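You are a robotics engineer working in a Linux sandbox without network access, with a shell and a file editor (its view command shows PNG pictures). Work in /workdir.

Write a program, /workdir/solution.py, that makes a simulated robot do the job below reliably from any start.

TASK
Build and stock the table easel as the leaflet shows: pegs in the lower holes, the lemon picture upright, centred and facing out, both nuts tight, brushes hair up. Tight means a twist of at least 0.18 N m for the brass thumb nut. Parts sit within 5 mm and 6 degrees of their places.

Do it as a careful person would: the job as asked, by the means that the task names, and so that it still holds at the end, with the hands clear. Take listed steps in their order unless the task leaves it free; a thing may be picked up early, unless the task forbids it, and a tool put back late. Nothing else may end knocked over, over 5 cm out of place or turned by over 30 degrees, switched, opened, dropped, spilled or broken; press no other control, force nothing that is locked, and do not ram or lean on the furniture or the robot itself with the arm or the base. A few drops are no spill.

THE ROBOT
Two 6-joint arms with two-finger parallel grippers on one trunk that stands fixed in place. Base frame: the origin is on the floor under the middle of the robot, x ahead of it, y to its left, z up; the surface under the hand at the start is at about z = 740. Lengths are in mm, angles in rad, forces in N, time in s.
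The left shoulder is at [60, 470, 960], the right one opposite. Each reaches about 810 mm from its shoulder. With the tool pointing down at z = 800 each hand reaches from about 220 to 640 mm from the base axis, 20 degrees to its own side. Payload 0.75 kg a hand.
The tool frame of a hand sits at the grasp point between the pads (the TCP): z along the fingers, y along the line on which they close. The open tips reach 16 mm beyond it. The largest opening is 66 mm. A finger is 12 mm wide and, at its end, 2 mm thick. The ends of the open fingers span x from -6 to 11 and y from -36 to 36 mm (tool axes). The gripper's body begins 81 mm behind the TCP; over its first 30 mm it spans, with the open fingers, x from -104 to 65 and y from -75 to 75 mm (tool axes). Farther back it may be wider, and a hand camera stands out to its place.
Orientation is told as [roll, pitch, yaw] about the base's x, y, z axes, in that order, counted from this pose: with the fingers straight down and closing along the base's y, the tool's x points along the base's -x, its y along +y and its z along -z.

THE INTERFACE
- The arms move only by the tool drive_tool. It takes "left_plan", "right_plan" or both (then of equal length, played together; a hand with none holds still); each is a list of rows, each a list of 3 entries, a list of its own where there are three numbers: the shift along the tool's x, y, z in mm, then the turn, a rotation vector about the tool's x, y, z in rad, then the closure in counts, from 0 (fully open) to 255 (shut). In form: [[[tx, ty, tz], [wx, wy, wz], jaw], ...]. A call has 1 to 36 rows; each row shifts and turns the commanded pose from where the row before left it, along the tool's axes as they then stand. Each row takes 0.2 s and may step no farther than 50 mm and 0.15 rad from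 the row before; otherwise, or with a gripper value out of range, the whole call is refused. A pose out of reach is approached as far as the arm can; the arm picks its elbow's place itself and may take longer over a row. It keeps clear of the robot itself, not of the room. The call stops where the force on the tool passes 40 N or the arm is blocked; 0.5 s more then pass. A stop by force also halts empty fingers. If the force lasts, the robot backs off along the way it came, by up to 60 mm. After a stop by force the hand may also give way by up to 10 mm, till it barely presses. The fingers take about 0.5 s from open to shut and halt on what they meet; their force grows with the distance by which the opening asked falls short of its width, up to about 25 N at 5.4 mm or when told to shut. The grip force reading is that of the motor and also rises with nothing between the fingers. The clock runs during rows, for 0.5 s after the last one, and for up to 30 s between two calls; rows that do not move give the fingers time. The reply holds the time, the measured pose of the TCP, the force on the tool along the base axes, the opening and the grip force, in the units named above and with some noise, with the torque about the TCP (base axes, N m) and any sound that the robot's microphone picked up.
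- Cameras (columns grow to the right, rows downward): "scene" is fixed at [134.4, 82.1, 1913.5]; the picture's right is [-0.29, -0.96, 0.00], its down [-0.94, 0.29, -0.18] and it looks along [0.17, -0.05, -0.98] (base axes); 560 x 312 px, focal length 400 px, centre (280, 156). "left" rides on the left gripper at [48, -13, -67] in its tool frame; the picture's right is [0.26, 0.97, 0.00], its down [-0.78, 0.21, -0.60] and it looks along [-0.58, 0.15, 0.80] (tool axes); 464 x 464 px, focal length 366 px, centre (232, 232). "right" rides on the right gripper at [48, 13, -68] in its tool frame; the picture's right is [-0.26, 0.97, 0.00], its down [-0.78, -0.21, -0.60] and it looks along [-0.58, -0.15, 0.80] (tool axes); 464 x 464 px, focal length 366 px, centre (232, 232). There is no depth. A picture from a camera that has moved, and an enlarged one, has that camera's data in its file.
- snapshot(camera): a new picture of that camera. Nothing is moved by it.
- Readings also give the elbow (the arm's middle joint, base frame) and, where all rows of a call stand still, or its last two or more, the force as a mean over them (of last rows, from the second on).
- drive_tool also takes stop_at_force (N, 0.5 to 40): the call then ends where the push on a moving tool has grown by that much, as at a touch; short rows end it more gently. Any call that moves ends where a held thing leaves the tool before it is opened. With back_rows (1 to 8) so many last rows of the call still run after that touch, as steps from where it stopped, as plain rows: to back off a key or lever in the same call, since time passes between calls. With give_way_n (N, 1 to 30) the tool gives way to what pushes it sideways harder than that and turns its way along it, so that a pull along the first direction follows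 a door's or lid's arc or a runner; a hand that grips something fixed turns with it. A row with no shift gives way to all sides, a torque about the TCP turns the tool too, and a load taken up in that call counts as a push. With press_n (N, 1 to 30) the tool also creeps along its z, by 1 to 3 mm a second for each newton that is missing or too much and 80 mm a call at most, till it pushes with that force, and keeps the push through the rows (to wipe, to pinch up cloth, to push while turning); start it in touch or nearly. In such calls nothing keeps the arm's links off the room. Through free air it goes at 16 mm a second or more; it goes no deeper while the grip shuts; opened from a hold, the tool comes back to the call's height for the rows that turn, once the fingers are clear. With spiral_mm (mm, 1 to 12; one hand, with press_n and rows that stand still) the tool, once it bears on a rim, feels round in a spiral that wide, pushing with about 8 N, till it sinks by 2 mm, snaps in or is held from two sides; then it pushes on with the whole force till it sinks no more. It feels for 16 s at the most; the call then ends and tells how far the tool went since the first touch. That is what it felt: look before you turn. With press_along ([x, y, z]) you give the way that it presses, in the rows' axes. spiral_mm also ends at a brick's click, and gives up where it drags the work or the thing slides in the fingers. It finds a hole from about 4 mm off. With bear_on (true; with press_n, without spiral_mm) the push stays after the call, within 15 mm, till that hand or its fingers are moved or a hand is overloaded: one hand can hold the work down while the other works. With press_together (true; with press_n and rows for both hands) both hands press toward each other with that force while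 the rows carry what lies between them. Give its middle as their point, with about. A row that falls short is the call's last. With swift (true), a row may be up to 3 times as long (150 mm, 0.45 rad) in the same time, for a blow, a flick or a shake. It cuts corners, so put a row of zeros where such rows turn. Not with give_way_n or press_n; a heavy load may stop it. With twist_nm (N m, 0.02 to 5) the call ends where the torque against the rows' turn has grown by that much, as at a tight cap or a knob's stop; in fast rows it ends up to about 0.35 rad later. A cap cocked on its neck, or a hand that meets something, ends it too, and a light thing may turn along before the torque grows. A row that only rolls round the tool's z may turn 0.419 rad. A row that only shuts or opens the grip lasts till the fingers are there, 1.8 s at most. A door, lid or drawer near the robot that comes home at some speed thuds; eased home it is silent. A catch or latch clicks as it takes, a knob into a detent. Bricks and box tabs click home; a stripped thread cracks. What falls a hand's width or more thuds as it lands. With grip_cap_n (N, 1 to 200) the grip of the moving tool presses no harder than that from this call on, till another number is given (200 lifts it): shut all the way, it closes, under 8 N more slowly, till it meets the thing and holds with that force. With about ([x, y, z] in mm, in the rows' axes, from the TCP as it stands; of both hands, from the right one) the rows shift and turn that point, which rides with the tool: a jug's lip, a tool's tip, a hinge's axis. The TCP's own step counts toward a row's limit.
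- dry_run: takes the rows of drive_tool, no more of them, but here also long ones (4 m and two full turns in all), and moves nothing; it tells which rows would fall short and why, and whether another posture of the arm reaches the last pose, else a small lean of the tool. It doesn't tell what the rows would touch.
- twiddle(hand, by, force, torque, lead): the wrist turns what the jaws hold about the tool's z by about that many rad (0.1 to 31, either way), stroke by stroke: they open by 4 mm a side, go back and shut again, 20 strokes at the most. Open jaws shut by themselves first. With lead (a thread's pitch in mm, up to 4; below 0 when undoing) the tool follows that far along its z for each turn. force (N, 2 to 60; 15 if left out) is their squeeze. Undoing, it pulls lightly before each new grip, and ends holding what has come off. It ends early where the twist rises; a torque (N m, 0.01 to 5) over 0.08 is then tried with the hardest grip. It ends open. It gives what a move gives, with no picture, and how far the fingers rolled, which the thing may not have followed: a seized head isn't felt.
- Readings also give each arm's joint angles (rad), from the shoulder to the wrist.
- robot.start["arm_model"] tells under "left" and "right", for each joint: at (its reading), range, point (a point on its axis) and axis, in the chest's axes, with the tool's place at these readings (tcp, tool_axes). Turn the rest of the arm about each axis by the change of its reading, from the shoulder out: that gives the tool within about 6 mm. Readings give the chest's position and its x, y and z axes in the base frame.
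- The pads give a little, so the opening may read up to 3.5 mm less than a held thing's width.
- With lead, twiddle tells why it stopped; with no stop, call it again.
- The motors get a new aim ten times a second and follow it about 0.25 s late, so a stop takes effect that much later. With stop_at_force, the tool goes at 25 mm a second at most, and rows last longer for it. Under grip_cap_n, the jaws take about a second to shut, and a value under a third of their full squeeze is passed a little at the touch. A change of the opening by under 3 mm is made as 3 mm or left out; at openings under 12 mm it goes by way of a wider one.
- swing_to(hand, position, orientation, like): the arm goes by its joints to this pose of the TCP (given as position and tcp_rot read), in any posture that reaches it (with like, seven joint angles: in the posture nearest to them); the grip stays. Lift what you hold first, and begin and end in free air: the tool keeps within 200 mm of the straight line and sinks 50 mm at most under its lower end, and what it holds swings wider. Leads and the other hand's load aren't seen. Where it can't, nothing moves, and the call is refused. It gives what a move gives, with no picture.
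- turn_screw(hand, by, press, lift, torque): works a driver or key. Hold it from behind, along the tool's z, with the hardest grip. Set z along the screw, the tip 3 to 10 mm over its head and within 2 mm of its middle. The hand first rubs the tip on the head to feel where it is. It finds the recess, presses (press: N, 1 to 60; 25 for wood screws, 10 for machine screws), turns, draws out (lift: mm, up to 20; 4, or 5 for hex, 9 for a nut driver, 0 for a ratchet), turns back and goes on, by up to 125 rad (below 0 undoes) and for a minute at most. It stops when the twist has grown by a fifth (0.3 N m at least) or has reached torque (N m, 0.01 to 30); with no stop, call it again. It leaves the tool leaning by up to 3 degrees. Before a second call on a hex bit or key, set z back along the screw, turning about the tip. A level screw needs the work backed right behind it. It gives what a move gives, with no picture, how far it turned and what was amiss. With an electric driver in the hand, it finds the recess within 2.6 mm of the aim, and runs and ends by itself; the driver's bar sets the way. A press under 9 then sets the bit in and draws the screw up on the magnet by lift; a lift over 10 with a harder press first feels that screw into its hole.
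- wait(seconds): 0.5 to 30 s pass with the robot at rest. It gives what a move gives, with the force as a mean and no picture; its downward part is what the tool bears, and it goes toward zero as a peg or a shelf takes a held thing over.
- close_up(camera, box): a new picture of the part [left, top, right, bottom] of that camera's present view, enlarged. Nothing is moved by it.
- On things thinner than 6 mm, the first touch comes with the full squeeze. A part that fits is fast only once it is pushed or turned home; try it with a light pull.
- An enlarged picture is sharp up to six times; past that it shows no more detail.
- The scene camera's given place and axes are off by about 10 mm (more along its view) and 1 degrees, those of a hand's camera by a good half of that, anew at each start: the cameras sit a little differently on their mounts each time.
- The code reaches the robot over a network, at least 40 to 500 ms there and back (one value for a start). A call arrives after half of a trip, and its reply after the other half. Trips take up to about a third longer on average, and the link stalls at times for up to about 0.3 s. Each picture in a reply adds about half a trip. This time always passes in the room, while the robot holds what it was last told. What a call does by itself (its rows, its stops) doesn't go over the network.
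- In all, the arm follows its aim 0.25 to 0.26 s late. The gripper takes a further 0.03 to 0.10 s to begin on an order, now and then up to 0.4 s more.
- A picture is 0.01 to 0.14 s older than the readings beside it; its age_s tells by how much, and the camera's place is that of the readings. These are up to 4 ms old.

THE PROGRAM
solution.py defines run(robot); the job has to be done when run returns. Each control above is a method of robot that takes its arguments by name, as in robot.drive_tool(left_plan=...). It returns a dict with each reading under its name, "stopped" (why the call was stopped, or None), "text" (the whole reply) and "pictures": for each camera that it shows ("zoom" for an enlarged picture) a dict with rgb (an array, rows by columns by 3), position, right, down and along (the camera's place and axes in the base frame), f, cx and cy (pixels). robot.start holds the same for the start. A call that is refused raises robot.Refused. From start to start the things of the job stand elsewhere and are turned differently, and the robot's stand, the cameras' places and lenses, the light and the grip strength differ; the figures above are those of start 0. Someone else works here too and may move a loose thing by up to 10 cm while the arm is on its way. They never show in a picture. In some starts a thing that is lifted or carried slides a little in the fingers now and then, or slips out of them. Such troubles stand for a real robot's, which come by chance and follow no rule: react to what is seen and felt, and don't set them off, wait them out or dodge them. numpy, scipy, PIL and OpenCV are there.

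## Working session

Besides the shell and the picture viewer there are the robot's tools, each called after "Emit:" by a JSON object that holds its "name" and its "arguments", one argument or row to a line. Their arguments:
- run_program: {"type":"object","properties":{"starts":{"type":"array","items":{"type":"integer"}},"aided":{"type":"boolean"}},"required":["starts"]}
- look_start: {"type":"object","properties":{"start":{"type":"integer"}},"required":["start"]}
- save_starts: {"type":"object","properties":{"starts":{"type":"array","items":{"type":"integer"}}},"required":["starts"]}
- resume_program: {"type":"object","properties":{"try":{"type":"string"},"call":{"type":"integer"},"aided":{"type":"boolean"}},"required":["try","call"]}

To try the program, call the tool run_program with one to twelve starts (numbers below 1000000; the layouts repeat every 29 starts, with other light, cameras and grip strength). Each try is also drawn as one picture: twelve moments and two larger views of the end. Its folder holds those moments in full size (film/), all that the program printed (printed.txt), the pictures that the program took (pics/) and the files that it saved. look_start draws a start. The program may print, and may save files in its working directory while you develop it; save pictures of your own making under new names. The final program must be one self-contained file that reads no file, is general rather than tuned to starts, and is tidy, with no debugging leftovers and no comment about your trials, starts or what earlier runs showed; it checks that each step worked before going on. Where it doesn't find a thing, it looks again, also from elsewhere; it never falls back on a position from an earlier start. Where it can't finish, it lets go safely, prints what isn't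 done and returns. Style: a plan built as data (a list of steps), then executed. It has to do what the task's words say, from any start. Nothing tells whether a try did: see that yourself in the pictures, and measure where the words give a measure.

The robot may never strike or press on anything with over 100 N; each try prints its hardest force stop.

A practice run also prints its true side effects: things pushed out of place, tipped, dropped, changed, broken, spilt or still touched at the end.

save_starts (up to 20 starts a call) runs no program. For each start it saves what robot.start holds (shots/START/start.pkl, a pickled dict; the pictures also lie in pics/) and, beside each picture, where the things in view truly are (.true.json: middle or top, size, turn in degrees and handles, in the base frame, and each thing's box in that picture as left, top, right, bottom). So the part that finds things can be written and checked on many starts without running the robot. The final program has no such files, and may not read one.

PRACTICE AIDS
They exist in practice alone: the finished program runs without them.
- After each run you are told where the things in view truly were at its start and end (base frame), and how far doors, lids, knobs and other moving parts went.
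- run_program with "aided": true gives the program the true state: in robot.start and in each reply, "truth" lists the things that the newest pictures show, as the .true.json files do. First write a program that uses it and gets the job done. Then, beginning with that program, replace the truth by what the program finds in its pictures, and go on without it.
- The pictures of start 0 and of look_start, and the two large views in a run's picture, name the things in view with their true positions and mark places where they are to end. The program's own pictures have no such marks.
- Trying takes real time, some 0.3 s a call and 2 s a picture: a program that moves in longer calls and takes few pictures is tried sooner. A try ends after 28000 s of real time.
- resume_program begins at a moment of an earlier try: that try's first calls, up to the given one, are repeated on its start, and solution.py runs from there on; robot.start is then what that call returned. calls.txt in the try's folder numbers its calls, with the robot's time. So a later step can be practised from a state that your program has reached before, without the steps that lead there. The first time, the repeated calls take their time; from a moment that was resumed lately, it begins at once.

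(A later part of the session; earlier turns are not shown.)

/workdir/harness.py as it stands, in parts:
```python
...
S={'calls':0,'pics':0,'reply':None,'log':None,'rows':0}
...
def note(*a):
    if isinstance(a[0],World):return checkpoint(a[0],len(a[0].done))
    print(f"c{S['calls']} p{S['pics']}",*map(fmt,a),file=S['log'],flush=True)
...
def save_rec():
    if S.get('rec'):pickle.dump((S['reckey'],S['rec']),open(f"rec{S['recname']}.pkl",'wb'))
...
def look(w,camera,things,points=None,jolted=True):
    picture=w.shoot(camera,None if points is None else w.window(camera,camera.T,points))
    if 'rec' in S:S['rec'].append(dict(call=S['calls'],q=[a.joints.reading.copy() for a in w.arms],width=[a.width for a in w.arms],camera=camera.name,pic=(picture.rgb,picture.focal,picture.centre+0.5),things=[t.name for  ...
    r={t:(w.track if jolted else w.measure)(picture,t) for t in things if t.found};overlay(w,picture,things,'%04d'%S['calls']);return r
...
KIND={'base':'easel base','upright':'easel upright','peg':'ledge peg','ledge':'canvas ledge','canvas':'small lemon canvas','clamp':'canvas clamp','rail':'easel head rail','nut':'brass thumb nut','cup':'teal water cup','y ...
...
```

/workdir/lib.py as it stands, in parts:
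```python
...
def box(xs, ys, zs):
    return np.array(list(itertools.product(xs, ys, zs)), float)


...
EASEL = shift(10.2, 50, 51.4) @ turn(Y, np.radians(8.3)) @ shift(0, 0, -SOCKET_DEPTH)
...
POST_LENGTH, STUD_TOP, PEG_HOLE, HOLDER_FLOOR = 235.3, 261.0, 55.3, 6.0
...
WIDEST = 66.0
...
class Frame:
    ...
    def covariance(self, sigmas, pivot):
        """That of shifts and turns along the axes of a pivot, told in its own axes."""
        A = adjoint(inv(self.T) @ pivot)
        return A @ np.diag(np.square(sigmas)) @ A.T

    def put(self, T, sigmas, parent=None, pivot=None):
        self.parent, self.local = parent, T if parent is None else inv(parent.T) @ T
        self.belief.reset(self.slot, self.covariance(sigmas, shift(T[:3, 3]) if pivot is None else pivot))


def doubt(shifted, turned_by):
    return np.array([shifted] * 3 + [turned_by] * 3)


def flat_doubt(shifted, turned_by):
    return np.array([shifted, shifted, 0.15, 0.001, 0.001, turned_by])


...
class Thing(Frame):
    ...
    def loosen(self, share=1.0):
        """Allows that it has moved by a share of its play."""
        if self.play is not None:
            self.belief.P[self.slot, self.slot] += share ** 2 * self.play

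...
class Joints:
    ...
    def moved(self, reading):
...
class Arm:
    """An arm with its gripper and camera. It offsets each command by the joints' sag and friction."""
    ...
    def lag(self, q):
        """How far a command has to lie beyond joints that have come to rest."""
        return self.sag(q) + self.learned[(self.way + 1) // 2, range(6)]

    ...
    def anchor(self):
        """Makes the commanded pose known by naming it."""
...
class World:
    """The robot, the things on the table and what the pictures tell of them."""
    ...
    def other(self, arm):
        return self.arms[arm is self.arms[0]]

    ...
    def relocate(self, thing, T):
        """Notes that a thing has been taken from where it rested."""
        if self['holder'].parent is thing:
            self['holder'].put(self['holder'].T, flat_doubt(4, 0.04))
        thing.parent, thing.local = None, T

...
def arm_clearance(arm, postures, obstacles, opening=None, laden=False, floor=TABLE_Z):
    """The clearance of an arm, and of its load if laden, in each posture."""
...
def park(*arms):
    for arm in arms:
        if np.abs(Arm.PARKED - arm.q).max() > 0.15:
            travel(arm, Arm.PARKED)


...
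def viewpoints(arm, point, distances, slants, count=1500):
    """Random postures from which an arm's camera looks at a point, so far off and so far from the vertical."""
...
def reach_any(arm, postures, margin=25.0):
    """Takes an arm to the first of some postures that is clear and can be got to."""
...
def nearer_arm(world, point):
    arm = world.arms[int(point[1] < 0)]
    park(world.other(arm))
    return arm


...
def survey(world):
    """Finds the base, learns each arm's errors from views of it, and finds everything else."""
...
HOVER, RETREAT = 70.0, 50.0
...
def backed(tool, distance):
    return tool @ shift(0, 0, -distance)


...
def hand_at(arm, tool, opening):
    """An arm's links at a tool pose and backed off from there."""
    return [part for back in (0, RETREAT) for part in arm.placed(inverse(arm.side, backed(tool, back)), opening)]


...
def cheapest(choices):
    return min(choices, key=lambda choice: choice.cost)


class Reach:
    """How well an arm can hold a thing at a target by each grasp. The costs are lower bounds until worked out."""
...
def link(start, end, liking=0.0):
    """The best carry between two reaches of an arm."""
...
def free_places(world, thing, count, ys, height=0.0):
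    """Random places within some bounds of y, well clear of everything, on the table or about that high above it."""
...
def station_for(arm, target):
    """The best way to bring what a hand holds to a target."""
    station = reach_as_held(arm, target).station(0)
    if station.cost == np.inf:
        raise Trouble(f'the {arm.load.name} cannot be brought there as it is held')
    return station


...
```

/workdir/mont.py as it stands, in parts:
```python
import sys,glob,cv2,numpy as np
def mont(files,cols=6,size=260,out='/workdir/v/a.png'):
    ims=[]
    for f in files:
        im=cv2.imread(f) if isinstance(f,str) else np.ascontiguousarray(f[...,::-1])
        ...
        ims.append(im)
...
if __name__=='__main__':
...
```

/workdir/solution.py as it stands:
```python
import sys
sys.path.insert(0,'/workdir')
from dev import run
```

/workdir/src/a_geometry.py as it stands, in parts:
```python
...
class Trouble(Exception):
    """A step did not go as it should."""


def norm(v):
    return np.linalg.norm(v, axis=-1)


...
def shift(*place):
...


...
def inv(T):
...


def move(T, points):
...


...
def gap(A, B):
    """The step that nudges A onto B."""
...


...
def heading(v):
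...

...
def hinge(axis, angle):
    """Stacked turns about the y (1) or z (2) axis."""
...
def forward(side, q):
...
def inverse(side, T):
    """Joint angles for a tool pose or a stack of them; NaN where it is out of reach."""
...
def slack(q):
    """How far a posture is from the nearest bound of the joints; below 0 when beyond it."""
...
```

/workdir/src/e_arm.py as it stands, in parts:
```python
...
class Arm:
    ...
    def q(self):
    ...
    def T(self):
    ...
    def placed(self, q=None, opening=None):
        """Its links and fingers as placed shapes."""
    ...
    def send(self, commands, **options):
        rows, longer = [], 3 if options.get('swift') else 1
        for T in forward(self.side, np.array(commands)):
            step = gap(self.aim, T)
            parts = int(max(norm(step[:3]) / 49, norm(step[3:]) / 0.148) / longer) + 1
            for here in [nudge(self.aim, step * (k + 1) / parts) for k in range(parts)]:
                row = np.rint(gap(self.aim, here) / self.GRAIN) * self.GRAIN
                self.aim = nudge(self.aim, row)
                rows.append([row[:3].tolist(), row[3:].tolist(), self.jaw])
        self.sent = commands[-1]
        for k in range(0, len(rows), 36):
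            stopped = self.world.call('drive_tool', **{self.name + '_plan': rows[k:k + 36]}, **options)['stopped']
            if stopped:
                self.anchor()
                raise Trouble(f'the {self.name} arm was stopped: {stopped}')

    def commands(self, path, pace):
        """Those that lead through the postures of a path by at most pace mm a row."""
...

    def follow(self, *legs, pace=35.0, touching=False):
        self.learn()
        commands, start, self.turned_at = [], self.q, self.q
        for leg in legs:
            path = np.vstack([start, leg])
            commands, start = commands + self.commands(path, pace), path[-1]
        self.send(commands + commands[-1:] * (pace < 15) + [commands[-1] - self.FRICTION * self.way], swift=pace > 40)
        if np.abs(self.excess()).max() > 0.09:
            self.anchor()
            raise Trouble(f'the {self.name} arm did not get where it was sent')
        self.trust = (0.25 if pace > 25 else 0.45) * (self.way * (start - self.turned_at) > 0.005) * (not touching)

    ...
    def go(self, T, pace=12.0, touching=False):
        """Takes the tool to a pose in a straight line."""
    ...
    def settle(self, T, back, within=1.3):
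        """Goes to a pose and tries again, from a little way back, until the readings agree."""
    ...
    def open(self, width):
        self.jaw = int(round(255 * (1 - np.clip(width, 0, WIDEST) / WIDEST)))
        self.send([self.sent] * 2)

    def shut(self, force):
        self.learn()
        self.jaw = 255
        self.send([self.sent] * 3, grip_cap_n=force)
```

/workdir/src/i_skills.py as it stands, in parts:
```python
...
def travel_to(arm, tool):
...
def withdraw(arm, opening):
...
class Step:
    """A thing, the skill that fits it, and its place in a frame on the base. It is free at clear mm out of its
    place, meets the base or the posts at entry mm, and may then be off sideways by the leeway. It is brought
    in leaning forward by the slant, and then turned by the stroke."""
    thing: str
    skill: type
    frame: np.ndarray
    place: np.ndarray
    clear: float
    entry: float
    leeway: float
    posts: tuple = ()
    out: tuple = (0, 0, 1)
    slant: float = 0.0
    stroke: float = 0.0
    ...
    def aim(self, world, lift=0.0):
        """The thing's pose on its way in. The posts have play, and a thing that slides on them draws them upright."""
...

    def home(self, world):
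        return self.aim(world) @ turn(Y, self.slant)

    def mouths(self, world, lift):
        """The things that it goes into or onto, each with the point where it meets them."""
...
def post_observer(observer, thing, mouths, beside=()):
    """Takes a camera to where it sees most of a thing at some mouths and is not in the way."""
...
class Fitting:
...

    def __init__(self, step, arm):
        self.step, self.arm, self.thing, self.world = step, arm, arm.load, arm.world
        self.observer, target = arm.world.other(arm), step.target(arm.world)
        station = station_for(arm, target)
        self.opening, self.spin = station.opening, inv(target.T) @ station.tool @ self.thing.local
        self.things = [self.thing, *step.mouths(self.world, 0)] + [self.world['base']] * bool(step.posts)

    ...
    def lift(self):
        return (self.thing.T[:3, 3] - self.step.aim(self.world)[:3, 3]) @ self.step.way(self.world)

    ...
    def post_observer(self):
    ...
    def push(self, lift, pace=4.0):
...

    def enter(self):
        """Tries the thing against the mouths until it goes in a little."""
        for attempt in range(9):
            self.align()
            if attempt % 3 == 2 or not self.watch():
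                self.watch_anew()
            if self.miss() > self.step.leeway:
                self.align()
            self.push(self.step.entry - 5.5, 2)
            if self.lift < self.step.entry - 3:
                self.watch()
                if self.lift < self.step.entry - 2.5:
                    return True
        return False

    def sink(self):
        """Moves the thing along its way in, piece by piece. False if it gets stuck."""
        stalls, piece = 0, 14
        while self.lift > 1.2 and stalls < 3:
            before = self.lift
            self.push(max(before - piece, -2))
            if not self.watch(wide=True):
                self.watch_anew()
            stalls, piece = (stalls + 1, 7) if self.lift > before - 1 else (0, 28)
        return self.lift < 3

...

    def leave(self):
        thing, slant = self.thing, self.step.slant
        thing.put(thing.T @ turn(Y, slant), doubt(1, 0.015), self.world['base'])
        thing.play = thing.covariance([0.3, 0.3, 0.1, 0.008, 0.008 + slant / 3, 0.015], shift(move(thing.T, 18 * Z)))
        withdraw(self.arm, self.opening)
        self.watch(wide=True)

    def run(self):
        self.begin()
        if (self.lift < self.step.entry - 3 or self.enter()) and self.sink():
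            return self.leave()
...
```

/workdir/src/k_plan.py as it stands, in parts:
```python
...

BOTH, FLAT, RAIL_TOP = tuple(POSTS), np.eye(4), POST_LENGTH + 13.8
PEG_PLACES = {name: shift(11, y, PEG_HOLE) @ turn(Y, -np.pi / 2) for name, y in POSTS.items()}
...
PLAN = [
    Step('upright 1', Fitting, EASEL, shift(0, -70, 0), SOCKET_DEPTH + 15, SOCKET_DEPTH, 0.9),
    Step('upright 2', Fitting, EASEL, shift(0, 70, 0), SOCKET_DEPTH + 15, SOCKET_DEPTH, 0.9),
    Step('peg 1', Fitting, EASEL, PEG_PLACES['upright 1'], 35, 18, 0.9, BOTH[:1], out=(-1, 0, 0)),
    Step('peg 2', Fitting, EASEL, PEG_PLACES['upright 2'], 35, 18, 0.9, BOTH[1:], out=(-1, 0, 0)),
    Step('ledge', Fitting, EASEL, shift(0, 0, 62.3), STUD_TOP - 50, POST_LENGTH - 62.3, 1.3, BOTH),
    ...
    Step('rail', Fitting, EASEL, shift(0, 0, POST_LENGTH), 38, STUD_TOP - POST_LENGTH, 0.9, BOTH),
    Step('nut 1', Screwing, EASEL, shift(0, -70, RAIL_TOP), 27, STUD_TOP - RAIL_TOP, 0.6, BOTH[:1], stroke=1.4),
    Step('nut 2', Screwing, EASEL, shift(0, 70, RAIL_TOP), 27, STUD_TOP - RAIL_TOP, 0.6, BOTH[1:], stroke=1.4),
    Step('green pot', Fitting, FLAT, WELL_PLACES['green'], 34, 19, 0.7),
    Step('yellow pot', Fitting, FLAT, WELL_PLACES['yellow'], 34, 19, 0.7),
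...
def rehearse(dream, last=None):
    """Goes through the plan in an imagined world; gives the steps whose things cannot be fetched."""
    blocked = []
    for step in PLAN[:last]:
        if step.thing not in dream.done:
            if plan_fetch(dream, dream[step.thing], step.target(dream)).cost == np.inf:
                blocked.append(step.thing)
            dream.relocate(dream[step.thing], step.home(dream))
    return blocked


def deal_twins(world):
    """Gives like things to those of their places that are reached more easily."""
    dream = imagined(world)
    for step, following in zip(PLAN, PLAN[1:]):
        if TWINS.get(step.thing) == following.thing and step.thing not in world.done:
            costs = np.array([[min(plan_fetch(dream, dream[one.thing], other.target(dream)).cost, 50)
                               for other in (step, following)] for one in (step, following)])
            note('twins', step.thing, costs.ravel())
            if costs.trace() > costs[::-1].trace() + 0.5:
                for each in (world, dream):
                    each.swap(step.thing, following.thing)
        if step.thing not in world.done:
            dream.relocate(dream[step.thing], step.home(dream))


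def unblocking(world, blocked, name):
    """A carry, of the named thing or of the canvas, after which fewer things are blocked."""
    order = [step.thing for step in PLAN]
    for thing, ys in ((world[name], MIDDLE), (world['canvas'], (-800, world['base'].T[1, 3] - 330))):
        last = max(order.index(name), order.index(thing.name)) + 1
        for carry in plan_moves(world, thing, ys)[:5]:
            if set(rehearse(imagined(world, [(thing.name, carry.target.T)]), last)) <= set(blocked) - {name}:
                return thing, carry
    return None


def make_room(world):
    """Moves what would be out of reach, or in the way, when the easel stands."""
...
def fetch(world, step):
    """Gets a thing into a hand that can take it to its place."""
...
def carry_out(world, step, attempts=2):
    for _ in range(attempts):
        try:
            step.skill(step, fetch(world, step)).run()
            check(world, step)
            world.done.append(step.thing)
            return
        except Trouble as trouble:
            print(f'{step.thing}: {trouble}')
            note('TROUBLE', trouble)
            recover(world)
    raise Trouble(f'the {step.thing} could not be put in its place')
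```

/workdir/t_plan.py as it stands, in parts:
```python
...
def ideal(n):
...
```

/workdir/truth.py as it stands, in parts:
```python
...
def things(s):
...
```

```bash
cd /workdir; cp -r src src_bak1; python3 - <<'E'
import re
def sub(f,a,b,n=1):
    s=open(f).read();assert s.count(a)>=1,(f,a);open(f,'w').write(s.replace(a,b) if n==0 else s.replace(a,b,n))
sub('src/a_geometry.py','''    """A step did not go as it should."""
''','''    """A step did not go as it should."""


class Stopped(Trouble):
    """The robot ended a move early."""
''')
sub('src/e_arm.py',"raise Trouble(f'the {self.name} arm was stopped: {stopped}')","raise Stopped(f'the {self.name} arm was {stopped}')")
sub('src/e_arm.py',"def follow(self, *legs, pace=35.0, touching=False):","def follow(self, *legs, pace=35.0, touching=False, **options):")
sub('src/e_arm.py',"""        self.send(commands + commands[-1:] * (pace < 15) + [commands[-1] - self.FRICTION * self.way], swift=pace > 40)
""","""        commands += commands[-1:] * (pace < 15) + [commands[-1] - self.FRICTION * self.way]
        self.send(commands, swift=pace > 40, **options)
""")
sub('src/e_arm.py',"self.send([self.sent] * 2)","self.send([self.sent])")
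sub('src/e_arm.py',"self.send([self.sent] * 3, grip_cap_n=force)","self.send([self.sent] * 2, grip_cap_n=force)")
sub('src/i_skills.py',"while self.lift > 1.2 and stalls < 3:","while self.lift > 1.2 and stalls < (3 if self.lift > 2.2 else 1):")
sub('src/i_skills.py',"    skill: type\n","    skill: type\n")
E
cat > src/j_nuts.py <<'E'


# ---------------------------------------------------------------- the nuts

PITCH, TIGHT = 1.0, 0.4


def swing_round(arm, T, grip, start, end, **options):
    """Swings a hand clockwise round the z of a pose, since it cannot stand over a stud and roll."""
    arm.follow(inverse(arm.side, T @ hinge(2, -np.linspace(start, end, 25)[1:]) @ grip), **options)


def swept(arm, T, grip, stroke):
    return [part for tool in T @ hinge(2, -np.linspace(0, stroke, 5)) @ grip for part in hand_at(arm, tool, WIDEST)]


class Threading(Fitting):
    """A nut is set on its stud and turned under a light push until the stud is in it."""

    def room_needed(self):
        grip = self.spin @ inv(self.thing.local)
        return super().room_needed() + swept(self.arm, self.step.aim(self.world), grip, self.step.stroke)

    def swing(self, lift, angle):
        swing_round(self.arm, self.step.aim(self.world, lift), self.spin @ inv(self.thing.local), 0, angle, pace=25,
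                    touching=True)
        self.spin = self.spin @ turn(Z, -angle)
        self.thing.loosen(0.3)

    def bear_on(self):
        self.push(self.step.entry - 3, 2)
        self.swing(self.step.entry - 3.5, self.step.stroke)
        self.watch()
        if self.lift > self.step.entry - 3:
            self.swing(self.step.entry - 3.5, -self.step.stroke)

    def sink(self):
        return True


class Tightening:
    """A nut is run down its stud in strokes, until the torque tells twice that it is tight."""

    def __init__(self, world, step):
        self.world, self.step, self.nut = world, step, world[step.thing]
        self.things = [world['base'], world[step.posts[0]], self.nut]
        self.stroke, self.carry = self.longest_stroke()
        self.arm, self.observer = self.carry.arm, world.other(self.carry.arm)
        self.grip = inv(step.aim(world)) @ self.carry.pick.tool

    @property
    def lift(self):
        return self.step.lift(self.world)

    def longest_stroke(self):
        target, choices = replace(self.step.target(self.world), distance=max(self.lift, 0)), []
        for stroke in (2.4, 2.0, 1.7, 1.4, 1.1, 0.8, 0.6, 0.4):
            reaches = [Reach(arm, self.nut, replace(target, stroke=stroke), turns=48) for arm in self.world.arms]
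            choices.append((stroke, cheapest(link(reach, reach) for reach in reaches)))
        stroke, carry = min(choices, key=lambda choice: choice[1].cost + 5 / choice[0])
        note('strokes', [(s, c.cost) for s, c in choices], stroke)
        if carry.cost == np.inf:
            raise Trouble(f'the {self.nut.name} cannot be turned')
        return stroke, carry

    def begin(self):
        arm, world, seat = self.arm, self.world, self.step.aim(self.world, self.lift)
        arm.open(self.carry.pick.opening)
        if arm_clearance(self.observer, self.observer.q[None], swept(arm, seat, self.grip, self.stroke))[0] < 25:
            park(self.observer)
        travel_to(arm, backed(seat @ self.grip, RETREAT))
        post_observer(self.observer, self.nut, self.step.mouths(world, 0), swept(arm, seat, self.grip, self.stroke))
        world.look(self.observer.camera, self.things)
        self.watch(both=True)
        arm.settle(self.step.aim(world, self.lift) @ self.grip, -6 * arm.T[:3, 2], 2)

    def watch(self, both=False):
        self.nut.loosen()
        self.things[1].loosen(0.5)
        seen = [self.world.look(self.observer.camera, self.things, self.nut.middle + box(*[(-28, 28)] * 3))[self.nut]]
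        if both or not seen[0]:
            seen.append(self.world.look(self.arm.camera, self.things)[self.nut])
        note('  see', seen, self.nut.quality, self.lift)
        return any(seen)

    def turn(self):
        """Makes a stroke and swings back. True if the torque stopped it."""
        arm, seat, stopped, angle = self.arm, self.step.aim(self.world, self.lift), False, self.stroke
        start = gap(arm.T, seat @ self.grip)  # note
        arm.shut(200)
        if not -5 < arm.width - self.carry.width < 2.5:
            withdraw(arm, self.carry.pick.opening)
            raise Trouble(f'the {self.nut.name} was not grasped well')
        try:
            swing_round(arm, seat, self.grip, 0, angle, touching=True,
                        **(dict(pace=40) if self.lift > 1.2 else dict(pace=30, twist_nm=TIGHT)))
        except Stopped as stop:
            stopped, angle = 'torque' in str(stop), -heading((inv(seat) @ arm.T @ inv(self.grip))[:3, 0])
        note('stroke', self.lift, stopped, angle, start[:3], gap(arm.T, seat @ turn(Z, -angle) @ self.grip)[:3])
        self.nut.local = self.nut.local @ shift(0, 0, -min(PITCH * angle / (2 * np.pi), max(self.lift, 0)))
        arm.open(min(self.carry.pick.opening, 46))
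        swing_round(arm, seat, self.grip, angle, 0, pace=55)
        return stopped

    def run(self):
        self.begin()
        stops, turned_by = 0, 0.0
        while stops < 2:
            if turned_by * PITCH / (2 * np.pi) > self.step.entry:
                withdraw(self.arm, self.carry.pick.opening)
                raise Trouble(f'the {self.nut.name} does not get tight')
            stops, turned_by = stops + self.turn(), turned_by + self.stroke
            if turned_by % 5 < self.stroke:
                self.watch()
        withdraw(self.arm, self.carry.pick.opening)
        self.watch(both=True)


# ---------------------------------------------------------------- centring the canvas

FINGERTIPS = np.array([3.7, 0.0, 16.0])


def nudging_postures(arm, point, way, length):
    """Postures, the easiest first, in which shut fingers are at a point and can push along a way from there."""
    random, count = arm.world.random, 3000
    tools = swing(Z, way) @ hinge(2, random.uniform(-np.pi, np.pi, count)) @ hinge(1, random.uniform(0, 1.5, count))
    tools = shift(point) @ tools @ hinge(2, random.uniform(-np.pi, np.pi, count)) @ shift(-FINGERTIPS)
    postures, ends = inverse(arm.side, tools), inverse(arm.side, shift(length * way) @ tools)
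    ease = np.minimum(np.minimum(slack(postures), slack(ends)), 0.35) + 0.15 * tools[:, :3, 2] @ way
    order = np.argsort(-ease)[:300]
    order = order[np.minimum(slack(postures[order]), slack(ends[order])) > 0.05]
    return postures[order], ends[order]


class Centring:
    """The canvas creeps while the nuts are turned; shut fingers slide it back to the middle of the ledge."""

    def __init__(self, world, step):
        self.world, self.step, self.canvas = world, step, world[step.thing]
        self.things = [world['base'], world['ledge'], self.canvas]

    @property
    def offset(self):
        return np.mean([move(inv(middle), self.canvas.middle)[1]
                        for middle in (self.world['ledge'].T, self.world['base'].T @ EASEL)])

    def watch(self, arm):
        self.canvas.play = self.canvas.covariance([0.3, 4, 0.1, 0.003, 0.01, 0.01], self.canvas.T)
        self.canvas.loosen()
        seen = self.world.look(arm.camera, self.things)[self.canvas]
        note('  canvas', seen, self.canvas.quality, self.offset)
        return seen

    def view(self, arm, beside=()):
        """Takes a camera to where it sees the front of the canvas."""
        for _ in range(3):
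            postures = viewpoints(arm, self.canvas.middle, (280, 460), (0.5, 1.5), 4000)
            postures = postures[(forward(arm.side, postures) @ arm.camera.local)[:, :3, 2] @ self.canvas.T[:3, 0] > 0.5]
            postures = postures[arm_clearance(arm, postures, list(beside)) > 20]
            if reach_any(arm, postures) and self.watch(arm):
                return
        raise Trouble('the canvas is not seen on the easel')

    def slide(self):
        world, side, length = self.world, np.sign(self.offset), abs(self.offset) + 14
        way = -side * self.canvas.T[:3, 1]
        for arm in world.arms[::int(side)]:
            starts, ends = nudging_postures(arm, move(self.canvas.T, (-1, side * 104, 50)), way, length)
            clear = arm_clearance(arm, ends, world.placed([self.canvas]), 0) > 5
            park(world.other(arm))
            arm.open(0)
            if reach_any(arm, starts[clear], 8):
                break
        else:
            raise Trouble('the canvas cannot be pushed')
        observer, start, pushed = world.other(arm), arm.T, 9.0
        self.watch(arm)
        self.view(observer, arm.placed())
        while side * self.offset > 1 and pushed < length + 16:
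            pushed += np.clip(side * self.offset * 0.7, 1.5, 6)
            arm.go(shift(pushed * way) @ start, 2, touching=True)
            self.watch(observer)
        arm.go(start, 6)

    def run(self):
        self.view(nearer_arm(self.world, self.canvas.middle))
        for _ in range(3):
            if abs(self.offset) > 2:
                self.slide()
E
python3 - <<'E'
def sub(f,a,b,n=1):
    s=open(f).read();assert s.count(a)>=1,(f,a);open(f,'w').write(s.replace(a,b) if n==0 else s.replace(a,b,n))
f='/workdir/src/i_skills.py'
sub(f,'''    def home(self, world):''','''    def lift(self, world):
        """How far the thing is out of its place, along its way in."""
        return (world[self.thing].T[:3, 3] - self.aim(world)[:3, 3]) @ self.way(world)

    def home(self, world):''')
sub(f,"        return (self.thing.T[:3, 3] - self.step.aim(self.world)[:3, 3]) @ self.step.way(self.world)","        return self.step.lift(self.world)")
sub(f,'''    def __init__(self, step, arm):
        self.step, self.arm, self.thing, self.world = step, arm, arm.load, arm.world
        self.observer, target = arm.world.other(arm), step.target(arm.world)
        station = station_for(arm, target)
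''','''    def __init__(self, world, step):
        self.world, self.step, self.thing, self.arm = world, step, world[step.thing], fetch(world, step)
        self.observer, target = world.other(self.arm), step.target(world)
        station = station_for(self.arm, target)
''')
sub(f,'''    def enter(self):''','''    def bear_on(self):
        self.push(self.step.entry - 5.5, 2)

    def enter(self):''')
sub(f,'''            self.push(self.step.entry - 5.5, 2)
            if self.lift < self.step.entry - 3:''','''            self.bear_on()
            if self.lift < self.step.entry - 3:''')
sub(f,'''        thing.put(thing.T @ turn(Y, slant), doubt(1, 0.015), self.world['base'])
        thing.play = thing.covariance([0.3, 0.3, 0.1, 0.008, 0.008 + slant / 3, 0.015], shift(move(thing.T, 18 * Z)))
        withdraw(self.arm, self.opening)
        self.watch(wide=True)
''','''        thing.put(thing.T @ turn(Y, slant), doubt(1, 0.015), self.world['base'])
        thing.play = thing.covariance([0.3, 0.3, 0.1, 0.008, 0.008 + slant / 3, 0.015], shift(move(thing.T, 18 * Z)))

    def leave(self):
        self.rest()
        withdraw(self.arm, self.opening)
        self.watch(wide=True)
''')
sub(f,'''    def leave(self):
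        thing, slant''','''    def rest(self):
        thing, slant''')
f='/workdir/src/j_nuts.py'
sub(f,'''    def sink(self):
        return True
''','''    def sink(self):
        return True

    def rest(self):
        self.thing.put(self.thing.T, doubt(1, 0.015), self.world[self.step.posts[0]])
        self.thing.play = self.thing.covariance([0.2, 0.2, 0.6, 0.004, 0.004, 0.001], self.thing.T)
''')
f='/workdir/src/k_plan.py'
sub(f,"POST_LENGTH + 13.8","POST_LENGTH + 13.1")
sub(f,'''    Step('nut 1', Screwing, EASEL, shift(0, -70, RAIL_TOP), 27, STUD_TOP - RAIL_TOP, 0.6, BOTH[:1], stroke=1.4),
    Step('nut 2', Screwing, EASEL, shift(0, 70, RAIL_TOP), 27, STUD_TOP - RAIL_TOP, 0.6, BOTH[1:], stroke=1.4),
''','''    Step('nut 1', Threading, EASEL, shift(0, -70, RAIL_TOP), 27, 12.2, 0.6, BOTH[:1], stroke=0.7),
    Step('nut 1', Tightening, EASEL, shift(0, -70, RAIL_TOP), 27, 12.2, 0.6, BOTH[:1]),
    Step('nut 2', Threading, EASEL, shift(0, 70, RAIL_TOP), 27, 12.2, 0.6, BOTH[1:], stroke=0.7),
    Step('nut 2', Tightening, EASEL, shift(0, 70, RAIL_TOP), 27, 12.2, 0.6, BOTH[1:]),
    Step('canvas', Centring, EASEL, shift(-15.5, 0, 76.5), 25, 7, 1.8, BOTH),
''')
sub(f,'''

TWINS =''','''FITTINGS = [step for step in PLAN if issubclass(step.skill, Fitting)]
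TWINS =''')
sub(f,"for step in PLAN[:last]","for step in FITTINGS[:last]")
sub(f,"zip(PLAN, PLAN[1:])","zip(FITTINGS, FITTINGS[1:])")
sub(f,"[step.thing for step in PLAN]","[step.thing for step in FITTINGS]")
sub(f,"step.skill(step, fetch(world, step)).run()","step.skill(world, step).run()")
E
cat > dev.py <<'E'
from harness import *
def tr(t):
    c=[x for x in S.get('truth') or [] if x['name']==KIND[t.kind] and norm(np.array(x['centre'])-t.middle)<40]
    return [(x['centre'],x['yaw']) for x in c]
def stairs(w,step):
    f=Tightening(w,step);f.begin();note(w)
    for t in (1.0,.8,.65,.5,.4,.3,.22):
        lib.TIGHT=t;r=f.turn();f.watch();note('STAIR',t,r,tr(f.nut),tr(w['base']))
    lib.TIGHT=.4
    withdraw(f.arm,f.carry.pick.opening)
def run(robot):
    w,tag,f=begin(robot)
    try:
        if tag is None:survey(w)
        S['rec']=[];note(w)
        if not getattr(w,'roomy',0):make_room(w);w.roomy=1;note(w)
        if w['nut 1'].parent and 'nut 1' not in w.done:w.done.append('nut 1');withdraw(w.arms[0],44)
        for k,step in enumerate(PLAN):
            if k<len(w.done):continue
            note('STEP',step.thing,step.skill.__name__)
            try:carry_out(w,step,1 if step.skill is Tightening else 2)
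            except Trouble:
                if step.skill is not Tightening:raise
                w.done.append(step.thing)
            note('truth',tr(w[step.thing]),tr(w['canvas']));note(w)
            if k==9:stairs(w,step);note(w)
    except Exception as e:
        note(traceback.format_exc());print('FAILED',repr(e))
    save_rec()
E
python3 build.py dev; cat rp.py | head -50; cat fake.py | head -60
```

```text
import os,sys;os.environ['NOOV']='1'
from harness import *
import harness
S['log']=sys.stdout
def setup(run):
    run,i=run.split('/');key,rec=pickle.load(open(glob.glob(f'runs/{run}*/rec{i}.pkl')[0],'rb'))
    w,tag,f,s=load(key);f.step=PLAN[int(i)]
    return w,f,rec
def feed(w,e):
    for a,q,wd in zip(w.arms,e['q'],e['width']):
        if np.abs(q-a.joints.reading).max()>1e-4:a.joints.moved(q)
        a.width=wd
    S['truth']=e['truth'];S['calls']=e['call']
    cam=[a.camera for a in w.arms if a.name==e['camera']][0]
    return Picture(cam,*e['pic'])
def draw(w,picture,things,around,size=440,pad=30):
    px=picture.pixels(move(inv(picture.camera.T)@around.T,around.shape.points));c=(px.min(0)+px.max(0))/2;h=min(np.ptp(px,axis=0).max()/2+pad,130)
    k=size/2/h;M=np.array([[k,0,size/2-k*c[0]],[0,k,size/2-k*c[1]]])
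    im=cv2.warpAffine((255*(picture.rgb[...,::-1]/255)**.65).astype(np.uint8),M,(size,size),flags=cv2.INTER_CUBIC)
    for t in things:
        line=outline(picture,picture.camera.T,t.shape,t.T,w.backdrop([t]))
        if line is None:continue
        e,cl=find_edges(picture,line,3)
        for p,ee,cc in zip(line.pixels[::2],e[::2],cl[::2]):
            cv2.circle(im,tuple(np.rint((M@np.r_[p,1])*8).astype(int)),9,(0,255,0) if cc>.3 and abs(ee)<2*line.grain else (255,0,0) if cc>.3 else (0,0,255),-1,cv2.LINE_AA,3)
    cv2.putText(im,str(S['calls']),(4,16),0,.5,(0,255,255));return im
def sheet(ims,cols):
    ims=ims+[ims[0]*0]*(-len(ims)%cols)
    cv2.imwrite('v/a.png',np.vstack([np.hstack(ims[i:i+cols]) for i in range(0,len(ims),cols)]))
if __name__=='__main__':
    w,f,rec=setup(sys.argv[1]);show=[int(x) for x in sys.argv[2].split(',')] if sys.argv[2:] else [];ims=[]
    f.thing.loosen(.3)
    for e in rec:
        p=feed(w,e);ts=[w[n] for n in e['things']];r=[(w.track if e['jolted'] else w.measure)(p,t) for t in ts]
        host=f.things[1];d=(f.thing.middle-true_of(f.thing))-(host.middle-true_of(host)) if true_of(f.thing) is not None and true_of(host) is not None else None
        note(e['camera'],'f%.0f'%p.focal,f.lift,f.report(),'q',f.thing.quality,'err',d,'sd',np.sqrt(np.diag(w.belief.spread(relative(f.thing,host))))*(1,1,1,57,57,57))
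        if e['call'] in show:ims.append(draw(w,p,ts,f.thing))
    if ims:sheet(ims,3)
import pickle,numpy as np,cv2
class Fake:
    Refused=Exception
    def __init__(s,n):
        D=pickle.load(open(f'/workdir/runs/013_start{n}/pan.pkl','rb'));s.start=dict(D['start']);s.truth=D['truth'];s.D=D;s.n=0
        for h,q in zip(('left','right'),D['q']):s.q=D['q']
        rgb=D['rgb'].astype(np.float32);ref=cv2.resize(s.start['pictures']['scene']['rgb'],rgb.shape[1::-1]).astype(np.float32)
        for i in range(3):
            for j in range(3):
                sl=np.s_[312*i:312*i+312,[0,558,1119][j]:[558,1119,1680][j]];rgb[sl]*=np.median((ref[sl].mean(2)+1)/(rgb[sl].mean(2)+1))
        s.big=np.clip(rgb,0,255).astype('uint8');s.small=cv2.resize(s.big,(560,312),interpolation=cv2.INTER_AREA)
    def snapshot(s,camera): return dict(pictures={'scene':dict(rgb=s.small,f=s.D['f']/3,cx=280,cy=156)})
    def close_up(s,camera,box):
        s.n+=1;l,t,r,b=box;return dict(pictures={'zoom':dict(rgb=np.ascontiguousarray(s.big[3*t:3*b,3*l:3*r]),f=s.D['f'],cx=840-3*l,cy=468-3*t)})
def overlay(w,pic,scale=1,things=None):
    import lib
    im=cv2.resize(pic.rgb,None,fx=scale,fy=scale,interpolation=cv2.INTER_CUBIC)
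    for t in things or w.things.values():
        if not t.found:continue
        O=lib.outline(pic,pic.camera.T,t.shape,t.T,w.backdrop([t]))
        if O is None:continue
        for x,y in((O.pixels+.5)*scale).astype(int):im[y,x]=(255,0,255)
    return im
```

```bash
cd /workdir; cat t_plan.py truth.py build.py; ls shots
```

```text
import sys,time,pickle,lib
from lib import *
from truth import things
from t_find import KIND
np.set_printoptions(precision=2,suppress=True,linewidth=220)
BASE={0:(464,50),1:(514,100),2:(514,100),3:(514,100),4:(514,100),7:(514,50),8:(514,0),9:(514,150),10:(514,150),14:(514,150),11:(564,50),12:(464,-50),15:(614,50),16:(514,200),5:(564,150),6:(564,150)}
def ideal(n):
    class R: start=pickle.load(open(f'/workdir/shots/{n}/start.pkl','rb'))
    w=World(R);w.surveyed=True;tr=things(n)
    try:tr=tr+[t for t in pickle.load(open(f'/workdir/runs/013_start{n}/pan.pkl','rb'))['truth'] if not any(norm(np.subtract(t['centre'],u['centre']))<3 for u in tr)]
    except FileNotFoundError:pass
    b=[t['centre'][:2] for t in tr if t['name']=='easel base'];b=b[0] if b else BASE[n]
    for a in w.arms:a.joints.moved(Arm.PARKED)
    w['base'].put(shift(*b,740),flat_doubt(.5,.003));w.table=np.array([(b[0]-275,b[1]-620),(b[0]+380,b[1]+610)],float)
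    w['leaflet'].put(shift(b[0]+195,b[1]+280,740),flat_doubt(.5,.003))
    for t in tr:
        k=KIND.get(t['name']);th=[x for x in w.things.values() if x.kind==k and not x.found]
        if not th:continue
        th=th[0];T=shift(t['centre'])@turn(Z,np.radians(t['yaw']+90))@(turn(Y,np.pi/2) if k=='upright' else np.eye(4))@shift(-th.shape.middle)
        th.put(T,flat_doubt(.5,.008),pivot=shift(t['centre']))
    if not w['rack'].found and w['red brush'].found and w['blue brush'].found:
        r,u=w['red brush'].T[:3,3],w['blue brush'].T[:3,3];w['rack'].put(shift(u+(u-r)/2-4*Z)@turn(Z,heading(r-u)+np.pi/2),flat_doubt(.5,.003))
    if w['canvas'].found:w['holder'].put(w['canvas'].T@shift(0,0,-6),flat_doubt(.5,.008),w['canvas'])
    return w
if __name__=='__main__':
  only=[a for a in sys.argv[1:] if not a.isdigit()]
  for n in [int(a) for a in sys.argv[1:] if a.isdigit()]:
    w=ideal(n);out=[];t0=time.time()
    for step in PLAN:
        name=step.thing;th=w[name];tg=step.target(w);s='';t1=time.time()
        try:
            while th.found and len(s)<30 and (not only or th.kind.split()[-1] in only):
                c=plan_fetch(w,th,tg)
                if c.arm is None:raise Trouble()
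                s+=f'{c.arm.name[0].upper()}{c.cost:.1f}/{np.degrees(angle_between(c.pick.tool[:3,2],-Z)):.0f}'+(f'L{c.pick.lean}' if c.pick.lean else '')
                if w['holder'].parent is th:w['holder'].put(w['holder'].T,doubt(1,.01))
                if c.target is tg:break
                for a in w.arms:a.load=None;a.joints.moved(Arm.PARKED)
                if c.target.kind=='aloft':
                    st=c.drop;c.arm.joints.moved(inverse(c.arm.side,st.tool));c.arm.load=th;c.arm.width=c.width;s+='^'
                th.put(c.target.T,doubt(1,.01));s+='>'
        except Trouble:s+='FAIL'
        if w['holder'].parent is th:w['holder'].put(w['holder'].T,doubt(1,.01))
        for a in w.arms:a.load=None;a.joints.moved(Arm.PARKED)
        if s:out.append(name[:3]+' '+s+(' %ds'%(time.time()-t1) if time.time()-t1>10 else ''))
        th.put(tg.T@(turn(Y,.16) if name=='canvas' else np.eye(4)),doubt(1,.01))
    print(n,w['base'].T[:2,3],*out,round(time.time()-t0),sep='|',flush=True)
import json
def things(s):
    d=json.load(open(f'/workdir/shots/{s}/pics/000_scene.true.json'))
    return d if isinstance(d,list) else d['things']
if __name__=='__main__':
    import sys
    for t in things(int(sys.argv[1])): print(t['name'],t['centre'],t['yaw'],end=' | ')
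import glob,sys,re
def text(dev=True):
    s=''.join(open(f).read() for f in sorted(glob.glob('/workdir/src/[a-y]_*.py')))
    if dev:return s+'\n\ndef note(*a):\n    pass\n'
    return ''.join(l for l in s.splitlines(True) if not re.match(r'\s*note\(',l) and not l.rstrip().endswith('# note'))
if __name__=='__main__':
    open('/workdir/lib.py','w').write(text())
    if sys.argv[1:]==['dev']:open('/workdir/solution.py','w').write("import sys\nsys.path.insert(0,'/workdir')\nfrom dev import run\n")
    if sys.argv[1:]==['final']:open('/workdir/solution.py','w').write(text(False))
0
1
10
11
12
13
14
15
16
17
18
19
2
3
4
5
6
7
8
9
```

```bash
cd /workdir; cat > mock.py <<'E'
"""kinematic mock: finds planning failures and python errors offline"""
import os,sys;os.environ['NOOV']='1'
from harness import *
import harness,t_plan
C=dict(rows=0,calls=0,pics=0,width=20,acts=[])
def call(w,control,**k):
    C['calls']+=1;r={'stopped':None}
    for a in w.arms:
        if a.name+'_plan' in k:
            C['rows']+=len(k[a.name+'_plan']);q=a.q
            for _ in range(4):q=a.sent-a.lag(q)
            a.joints.moved(q);a.width=(C['width'] if 'grip_cap_n' in k else a.width if a.load or a.width==C['width'] else 0) if a.jaw==255 else WIDEST*(1-a.jaw/255)
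            if 'twist_nm' in k and C['f'].lift<.01:r['stopped']='stopped: torque'
    return r
def look(w,camera,things,points=None,jolted=True):
    C['pics']+=1
    if 'f' in C and isinstance(C['f'],Centring) and any(a.jaw==255 for a in w.arms):w['canvas'].local=w['canvas'].local@shift(0,-np.clip(C['f'].offset,-2,2),0)
    return {t:True for t in things if t.found}
def scan(a):C['pics']+=1;return {t:True for t in a.world.things.values() if t.found}
def sweep(w,wanted,around):raise Trouble('unknown')
World.call=call;World.look=look;lib.scan=scan;lib.sweep=sweep
take0=lib.take
def take(thing,carry):
    C['width']=carry.width-1;C['acts'].append(f"{carry.arm.name[0].upper()}{carry.cost:.0f}"+(f'/{carry.pick.lean}' if carry.pick.lean else '')+{'fitted':'','table':'>','aloft':'^'}[carry.target.kind]);take0(thing,carry)
lib.take=take
for cls in (Tightening,Centring):
    def run(f,r=cls.run):
        C['f']=f;C['width']=24.5
        if isinstance(f,Tightening):C['acts'].append(f'{f.arm.name[0].upper()}{f.stroke}')
        else:f.canvas.local=f.canvas.local@shift(0,5*(-1)**N,0)
        r(f)
    cls.run=run
def go(n,first=0,last=99):
    global N;N=n
    S['log']=open(f'v/mock{n}.log','w');w=t_plan.ideal(n);out=[];t0=time.time();C.update(rows=0,calls=0,pics=0);C.pop('f',0)
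    lib.note=lambda *a:None if isinstance(a[0],World) else note(*a)
    for a in w.arms:a.anchor()
    for th in w.things.values():
        if not th.found:th.put(free_places(w,th,1,(-400,400))[0],flat_doubt(.5,.01));out.append('?'+th.name)
    def attempt(name,fn):
        C['acts']=[];t1=time.time();r0=C['rows'];ok=True
        try:fn()
        except Trouble as e:C['acts'].append(f'FAIL({e})');ok=False
        out.append(name+' '+''.join(C['acts'])+(' %ds'%(time.time()-t1) if time.time()-t1>15 else ''));return ok
    if not first:attempt('room',lambda:make_room(w))
    for k,step in enumerate(PLAN[:last]):
        note('STEP',step.thing)
        if k<first or not attempt(step.thing[:3],lambda:carry_out(w,step,1)):
            for a in w.arms:a.load=None;a.joints.moved(Arm.PARKED);a.anchor()
            th=w[step.thing];w.relocate(th,step.home(w));th.put(th.T,doubt(1,.01),w['base']);w.done.append(step.thing)
    print(n,w['base'].T[:2,3],*out,'cpu',round(time.time()-t0),'rows',C['rows'],C['calls'],C['pics'],sep='|',flush=True);return w
if __name__=='__main__':
    for a in sys.argv[1:]:go(*map(int,a.split(':')))
E
export OMP_NUM_THREADS=1; (timeout 550 python3 mock.py 4 2>&1 | tail -20) & (timeout 550 python3 mock.py 1:8 2>&1 | tail -20); wait
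```

```text
yellow pot: no way was found for the right arm
1|[514. 100.]|?peg 2|nut L2|nut L1.4|nut L2|nut L2.0|can |gre R1|yel R2FAIL(the yellow pot could not be put in its place)|cup R0|red R0|blu R0|cpu|18|rows|5502|452|139
4|[514. 100.]|?peg 1|?peg 2|room  15s|upr L1|upr L1|peg R2|peg L0|led L10>L5|can R5/0.15|cla R6>L2|rai L6>L1|nut L1|nut L1.7|nut R5>L1|nut L2.0|can |gre R1|yel L1|cup R0|red R0|blu R0|cpu|50|rows|7436|618|367
```

```bash
cd /workdir; export OMP_NUM_THREADS=1; mkdir -p snap; cp lib.py mock.py harness.py t_plan.py t_find.py truth.py snap/; cd snap; ln -sfn ../v v; nohup sh -c 'for n in 0 1 2 3 5 6 7 8 9 10 11 12 13 14 15 16 17 18 19; do timeout 600 python3 mock.py $n; done' > ../v/mock_all.txt 2>&1 &
```

```text
(no output)
```

Emit:
{"name": "resume_program", "arguments": {
  "try": "031_start4",
  "call": 729,
  "aided": true
}}

```text
start 4: the program ran to its end; ended at 1854 s after 134 calls; force stops 0; side effects: none; picture: runs/033_start4/film.png
truly, at the start (base frame, mm): easel upright middle [433.0, 320.0, 747.0], turned -92.0 degrees; easel upright middle [436.0, 370.0, 747.0], turned -91.0 degrees; canvas ledge middle [417.0, 532.0, 750.0], turned 167.0 degrees; small lemon canvas middle [578.0, -238.0, 811.0], turned -85.0 degrees; canvas clamp middle [364.0, -142.0, 750.0], turned 73.0 degrees; easel head rail middle [514.0, 421.0, 747.0], turned -6.0 degrees; teal water cup middle [364.0, -309.0, 768.0], turned 74.0 degrees; little yellow pot middle [387.0, 42.0, 760.0], turned 170.0 degrees; little green pot middle [268.0, -161.0, 760.0], turned -36.0 degrees; short red brush middle [488.0, -291.0, 819.0], turned -86.0 degrees; short blue brush middle [485.0, -251.0, 819.0], turned -86.0 degrees; brass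 thumb nut middle [291.0, 61.0, 748.0], turned 170.0 degrees; brass thumb nut middle [469.0, -400.0, 748.0], turned 95.0 degrees; peg holder middle [484.0, -231.0, 752.0], turned -86.0 degrees; canvas holder middle [578.0, -238.0, 752.0], turned -85.0 degrees; easel base middle [514.0, 100.0, 767.0], turned -90.0 degrees
truly, at the end (base frame, mm): easel upright middle [515.0, 77.0, 889.0], turned -99.0 degrees; easel upright middle [536.0, 215.0, 889.0], turned -99.0 degrees; canvas ledge middle [506.0, 150.0, 832.0], turned -99.0 degrees; small lemon canvas middle [512.0, 145.0, 901.0], turned -99.0 degrees; canvas clamp middle [531.0, 143.0, 966.0], turned -99.0 degrees; easel head rail middle [546.0, 142.0, 999.0], turned -99.0 degrees; teal water cup middle [364.0, -309.0, 768.0], turned 74.0 degrees; little yellow pot middle [387.0, 42.0, 760.0], turned 170.0 degrees; little green pot middle [268.0, -161.0, 760.0], turned -36.0 degrees; short blue brush middle [485.0, -251.0, 819.0], turned -86.0 degrees; brass thumb nut middle [537.0, 72.0, 1013.0], turned -155.0 degrees; easel base middle [491.0, 102.0, 767.0], turned -99.0 degrees; canvas holder middle [577.0, -238.0, 752.0], turned -85.0 degrees; peg holder middle [484.0, -231.0, 752.0], turned -86.0 degrees
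nut 1: the nut 1 was not grasped well
FAILED Trouble('the nut 1 was not grasped well')
```

```bash
cd /workdir; cut -c1-200 runs/033_start4/log.txt | head -90; cat v/mock_all.txt
```

```text
c730 p0 CHECKPOINT 8 t=1446.1 1446.1_0.44_0.47 rows 0 wall 2 cpu 1
c732 p0 STEP nut 1 Tightening
c732 p0 strokes [[2.40 inf] [2.00 inf] [1.70 7.23] [1.40 6.56] [1.10 6.08] [0.80 5.96] [0.60 4.24] [0.40 3.43]] 1.40
c735 p0 views 30 (0.43 0.45 0.58 0.65)
c740 p3   see [False False] 0.45 5.29
c746 p3 stroke 5.29 False 1.40 (-0.42 -1.41 1.18) (1.45 -1.32 0.65)
c750 p3 stroke 5.07 False 1.40 (2.78 -0.24 1.37) (2.79 -0.20 2.14)
c754 p3 stroke 4.84 False 1.40 (3.55 -1.58 2.95) (4.57 -2.01 3.05)
c758 p3 stroke 4.62 False 1.40 (1.50 -1.74 1.43) (3.30 -0.97 1.47)
c762 p5   see [False False] 0.34 4.44
c764 p5 stroke 4.44 False 1.40 (-1.45 -1.55 1.17) (0.14 -0.88 0.82)
c768 p5 stroke 4.21 False 1.40 (0.33 -0.87 -0.07) (0.16 -0.87 0.13)
c772 p5 stroke 3.99 False 1.40 (3.54 0.29 4.66) (5.06 -0.74 2.35)
c776 p5 stroke 3.77 False 1.40 (-1.25 0.21 -1.65) (0.15 -0.59 -0.92)
c780 p7   see [False True] 0.74 3.03
c782 p7 stroke 3.03 False 1.40 (2.23 1.09 1.17) (2.76 -1.51 1.17)
c786 p7 stroke 2.81 False 1.40 (-0.75 1.69 -0.89) (-1.85 0.26 -0.89)
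c790 p7 stroke 2.59 False 1.40 (0.31 0.83 0.68) (-0.67 -0.69 0.49)
c793 p8   see [True] 0.62 4.25
c795 p8 stroke 4.25 False 1.40 (0.49 0.60 0.14) (1.66 0.16 1.43)
c799 p8 stroke 4.03 False 1.40 (1.54 -1.85 0.42) (1.81 -0.21 1.25)
c803 p8 stroke 3.81 False 1.40 (1.96 0.29 2.86) (2.66 -1.52 2.90)
c807 p8 stroke 3.59 False 1.40 (-2.34 -0.43 -2.15) (-1.82 -0.92 -0.47)
c810 p9   see [True] 0.62 3.42
c812 p9 stroke 3.42 False 1.40 (0.12 -0.09 1.22) (1.77 -0.95 1.18)
c816 p9 stroke 3.20 False 1.40 (1.39 -1.23 1.05) (3.18 -0.84 1.24)
c820 p9 stroke 2.98 False 1.40 (-0.17 0.20 -0.76) (-0.50 -0.03 -1.67)
c823 p10   see [True] 0.60 2.88
c825 p10 stroke 2.88 False 1.40 (-0.68 0.79 -1.02) (-1.98 2.47 -3.46)
c829 p10 stroke 2.66 False 1.40 (1.68 0.31 0.57) (5.84 14.78 -7.73)
c833 p10 stroke 2.44 False 1.40 (0.56 -0.25 -0.06) (7.13 16.62 -8.58)
c837 p10 STOP stopped in row 11 (left hand): the held thing left the tool; the commanded pose is now the measured one
c838 p10 stroke 2.21 False 0.59 (1.41 -0.26 1.06) (5.89 -0.78 4.09)
c841 p11   see [True] 0.54 3.13
c843 p11 STOP stopped in row 23 (left hand): the held thing left the tool; the commanded pose is now the measured one
c844 p11 stroke 3.13 False 1.06 (-0.24 2.65 -1.10) (-4.31 -2.53 -3.63)
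c849 p11 TROUBLE the nut 1 was not grasped well
c849 p11 truth [[[537.00 72.00 1013.00] -155.00]] [[[512.00 145.00 901.00] -99.00]]
c850 p11 CHECKPOINT 10 t=1828.1 1828.1_0.98_1.15 rows 1414 wall 487 cpu 5
c850 p11 strokes [[2.40 inf] [2.00 inf] [1.70 7.76] [1.40 6.98] [1.10 6.81] [0.80 5.47] [0.60 5.08] [0.40 3.87]] 1.40
c851 p11 views 30 (0.36 0.38 0.41 0.44)
c856 p14   see [False False] 0.18 2.97
c860 p14 CHECKPOINT 10 t=1849.3 1849.3_0.91_0.55 rows 1476 wall 507 cpu 8
c863 p14 Traceback (most recent call last):
  File "/workdir/dev.py", line 26, in run
    if k==9:stairs(w,step);note(w)
            ~~~~~~^^^^^^^^
  File "/workdir/dev.py", line 8, in stairs
    lib.TIGHT=t;r=f.turn();f.watch();note('STAIR',t,r,tr(f.nut),tr(w['base']))
                  ~~~~~~^^
  File "/workdir/lib.py", line 2095, in turn
    raise Trouble(f'the {self.nut.name} was not grasped well')
lib.Trouble: the nut 1 was not grasped well

yellow pot: no way was found for the left arm
0|[464.  50.]|room  16s|upr L1|upr L1|peg R0|peg R6>L0|led L10>L5|can R4/0.15|cla R7^L1|rai L2|nut R3|nut L1.7|nut L1|nut L2.0|can |gre R1|yel L2FAIL(the yellow pot could not be put in its place)|cup R0|red R0|blu R0|cpu|56|rows|6931|599|347
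yellow pot: no way was found for the right arm
1|[514. 100.]|?peg 2|room R0>|upr L1|upr L1|peg R3|peg L0|led L10>L5|can R4|cla L1|rai L3|nut L1|nut L1.7|nut L1|nut L2.0|can |gre R1|yel R2FAIL(the yellow pot could not be put in its place)|cup R0|red R0|blu R0|cpu|41|rows|7223|586|344
2|[514. 100.]|room  19s|upr L1|upr L1|peg R1|peg R4>L0|led L10>L5|can R13/0.5^L3|cla R7^L1|rai L6|nut R6>L1|nut L1.7|nut R5>L1|nut L2.0|can |gre R1|yel L1|cup R0|red R0|blu R0|cpu|58|rows|7721|639|375
3|[514. 100.]|room |upr L1|upr L1|peg R2|peg L0|led L11>L5|can R8/0.35^L0|cla R7>L1|rai L3|nut R5>L1|nut L1.7|nut R5>L1|nut L2.0|can |gre L1|yel L1|cup R0|red R0|blu R0|cpu|54|rows|7596|631|372
5|[564. 150.]|room  20s|upr L1|upr L1|peg L0|peg R4>L0|led L12>L7|can R7/0.15^L0|cla R7>L3|rai L11>L6 15s|nut R5>L1|nut L1.4|nut L1|nut L2.0|can |gre L1|yel R4|cup R2|red R5R5|blu R1|cpu|71|rows|7887|679|382
6|[564. 150.]|room  22s|upr L1|upr L1|peg R4>L0|peg R4>L0|led L12>L7|can R13/0.5^L3|cla L6>L2|rai L11>L6|nut R5>L1|nut L1.4|nut R6>L1|nut L2.0|can |gre R1|yel R4|cup R2|red R5L3|blu R1|cpu|69|rows|8086|703|391
green pot: no way was found for the right arm
red brush: no way was found for the right arm
7|[514.  50.]|room  15s|upr L1|upr L1|peg R1|peg R4>L0|led L7|can R12/0.43^L3|cla R6>L2|rai L7|nut R2|nut L1.1|nut L1|nut L2.0|can |gre R1FAIL(the green pot could not be put in its place)|yel R1|cup R0|red R0FAIL(the red brush could not be put in its place)|blu R0|cpu|63|rows|7654|653|334
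yellow pot: no way was found for the right arm
8|[514.   0.]|?peg 1|?peg 2|room |upr L2|upr L1|peg R0|peg R3|led L10>L5|can R5/0.15|cla L4|rai L8^R2|nut R2|nut R1.4|nut R5>L1|nut L1.7|can |gre R1|yel R2FAIL(the yellow pot could not be put in its place)|cup R0|red R0|blu R0|cpu|54|rows|7556|645|346
9|[514. 150.]|?peg 2|room |upr L1|upr L1|peg R4L0|peg L2|led L7|can R7/0.25^L0|cla R5>L1|rai L3|nut R5>L1|nut L2.0|nut R6>L1|nut L2.4|can |gre R1|yel R2|cup R1|red R1|blu R0|cpu|41|rows|7272|611|372
10|[514. 150.]|?peg 2|room |upr L1|upr L1|peg L0|peg L0|led L11>L5|can R9^L3|cla R7^L1|rai L1|nut R5>L1|nut L2.0|nut L1|nut L2.4|can |gre R1|yel L2|cup R1|red R1|blu R0|cpu|43|rows|7167|584|365
```

```bash
cd /workdir; cat ov.py; python3 ov.py 033 738,739,740,762,780,793,823,841 4 400
```

```text
import sys,glob
from mont import mont
fs=sorted(glob.glob(f'/workdir/runs/{sys.argv[1]}*/ov_*.jpg'))
num=lambda f:int(f[-8:-4]);a=sys.argv[2]
if ':' in a:
    lo,hi,*st=map(int,a.split(':'));fs=[f for f in fs if lo<=num(f)<=hi][::st[0] if st else 1]
else:fs=[min(fs,key=lambda f:abs(num(f)-int(k))) for k in a.split(',')]
mont(fs,*map(int,sys.argv[3:]))
```

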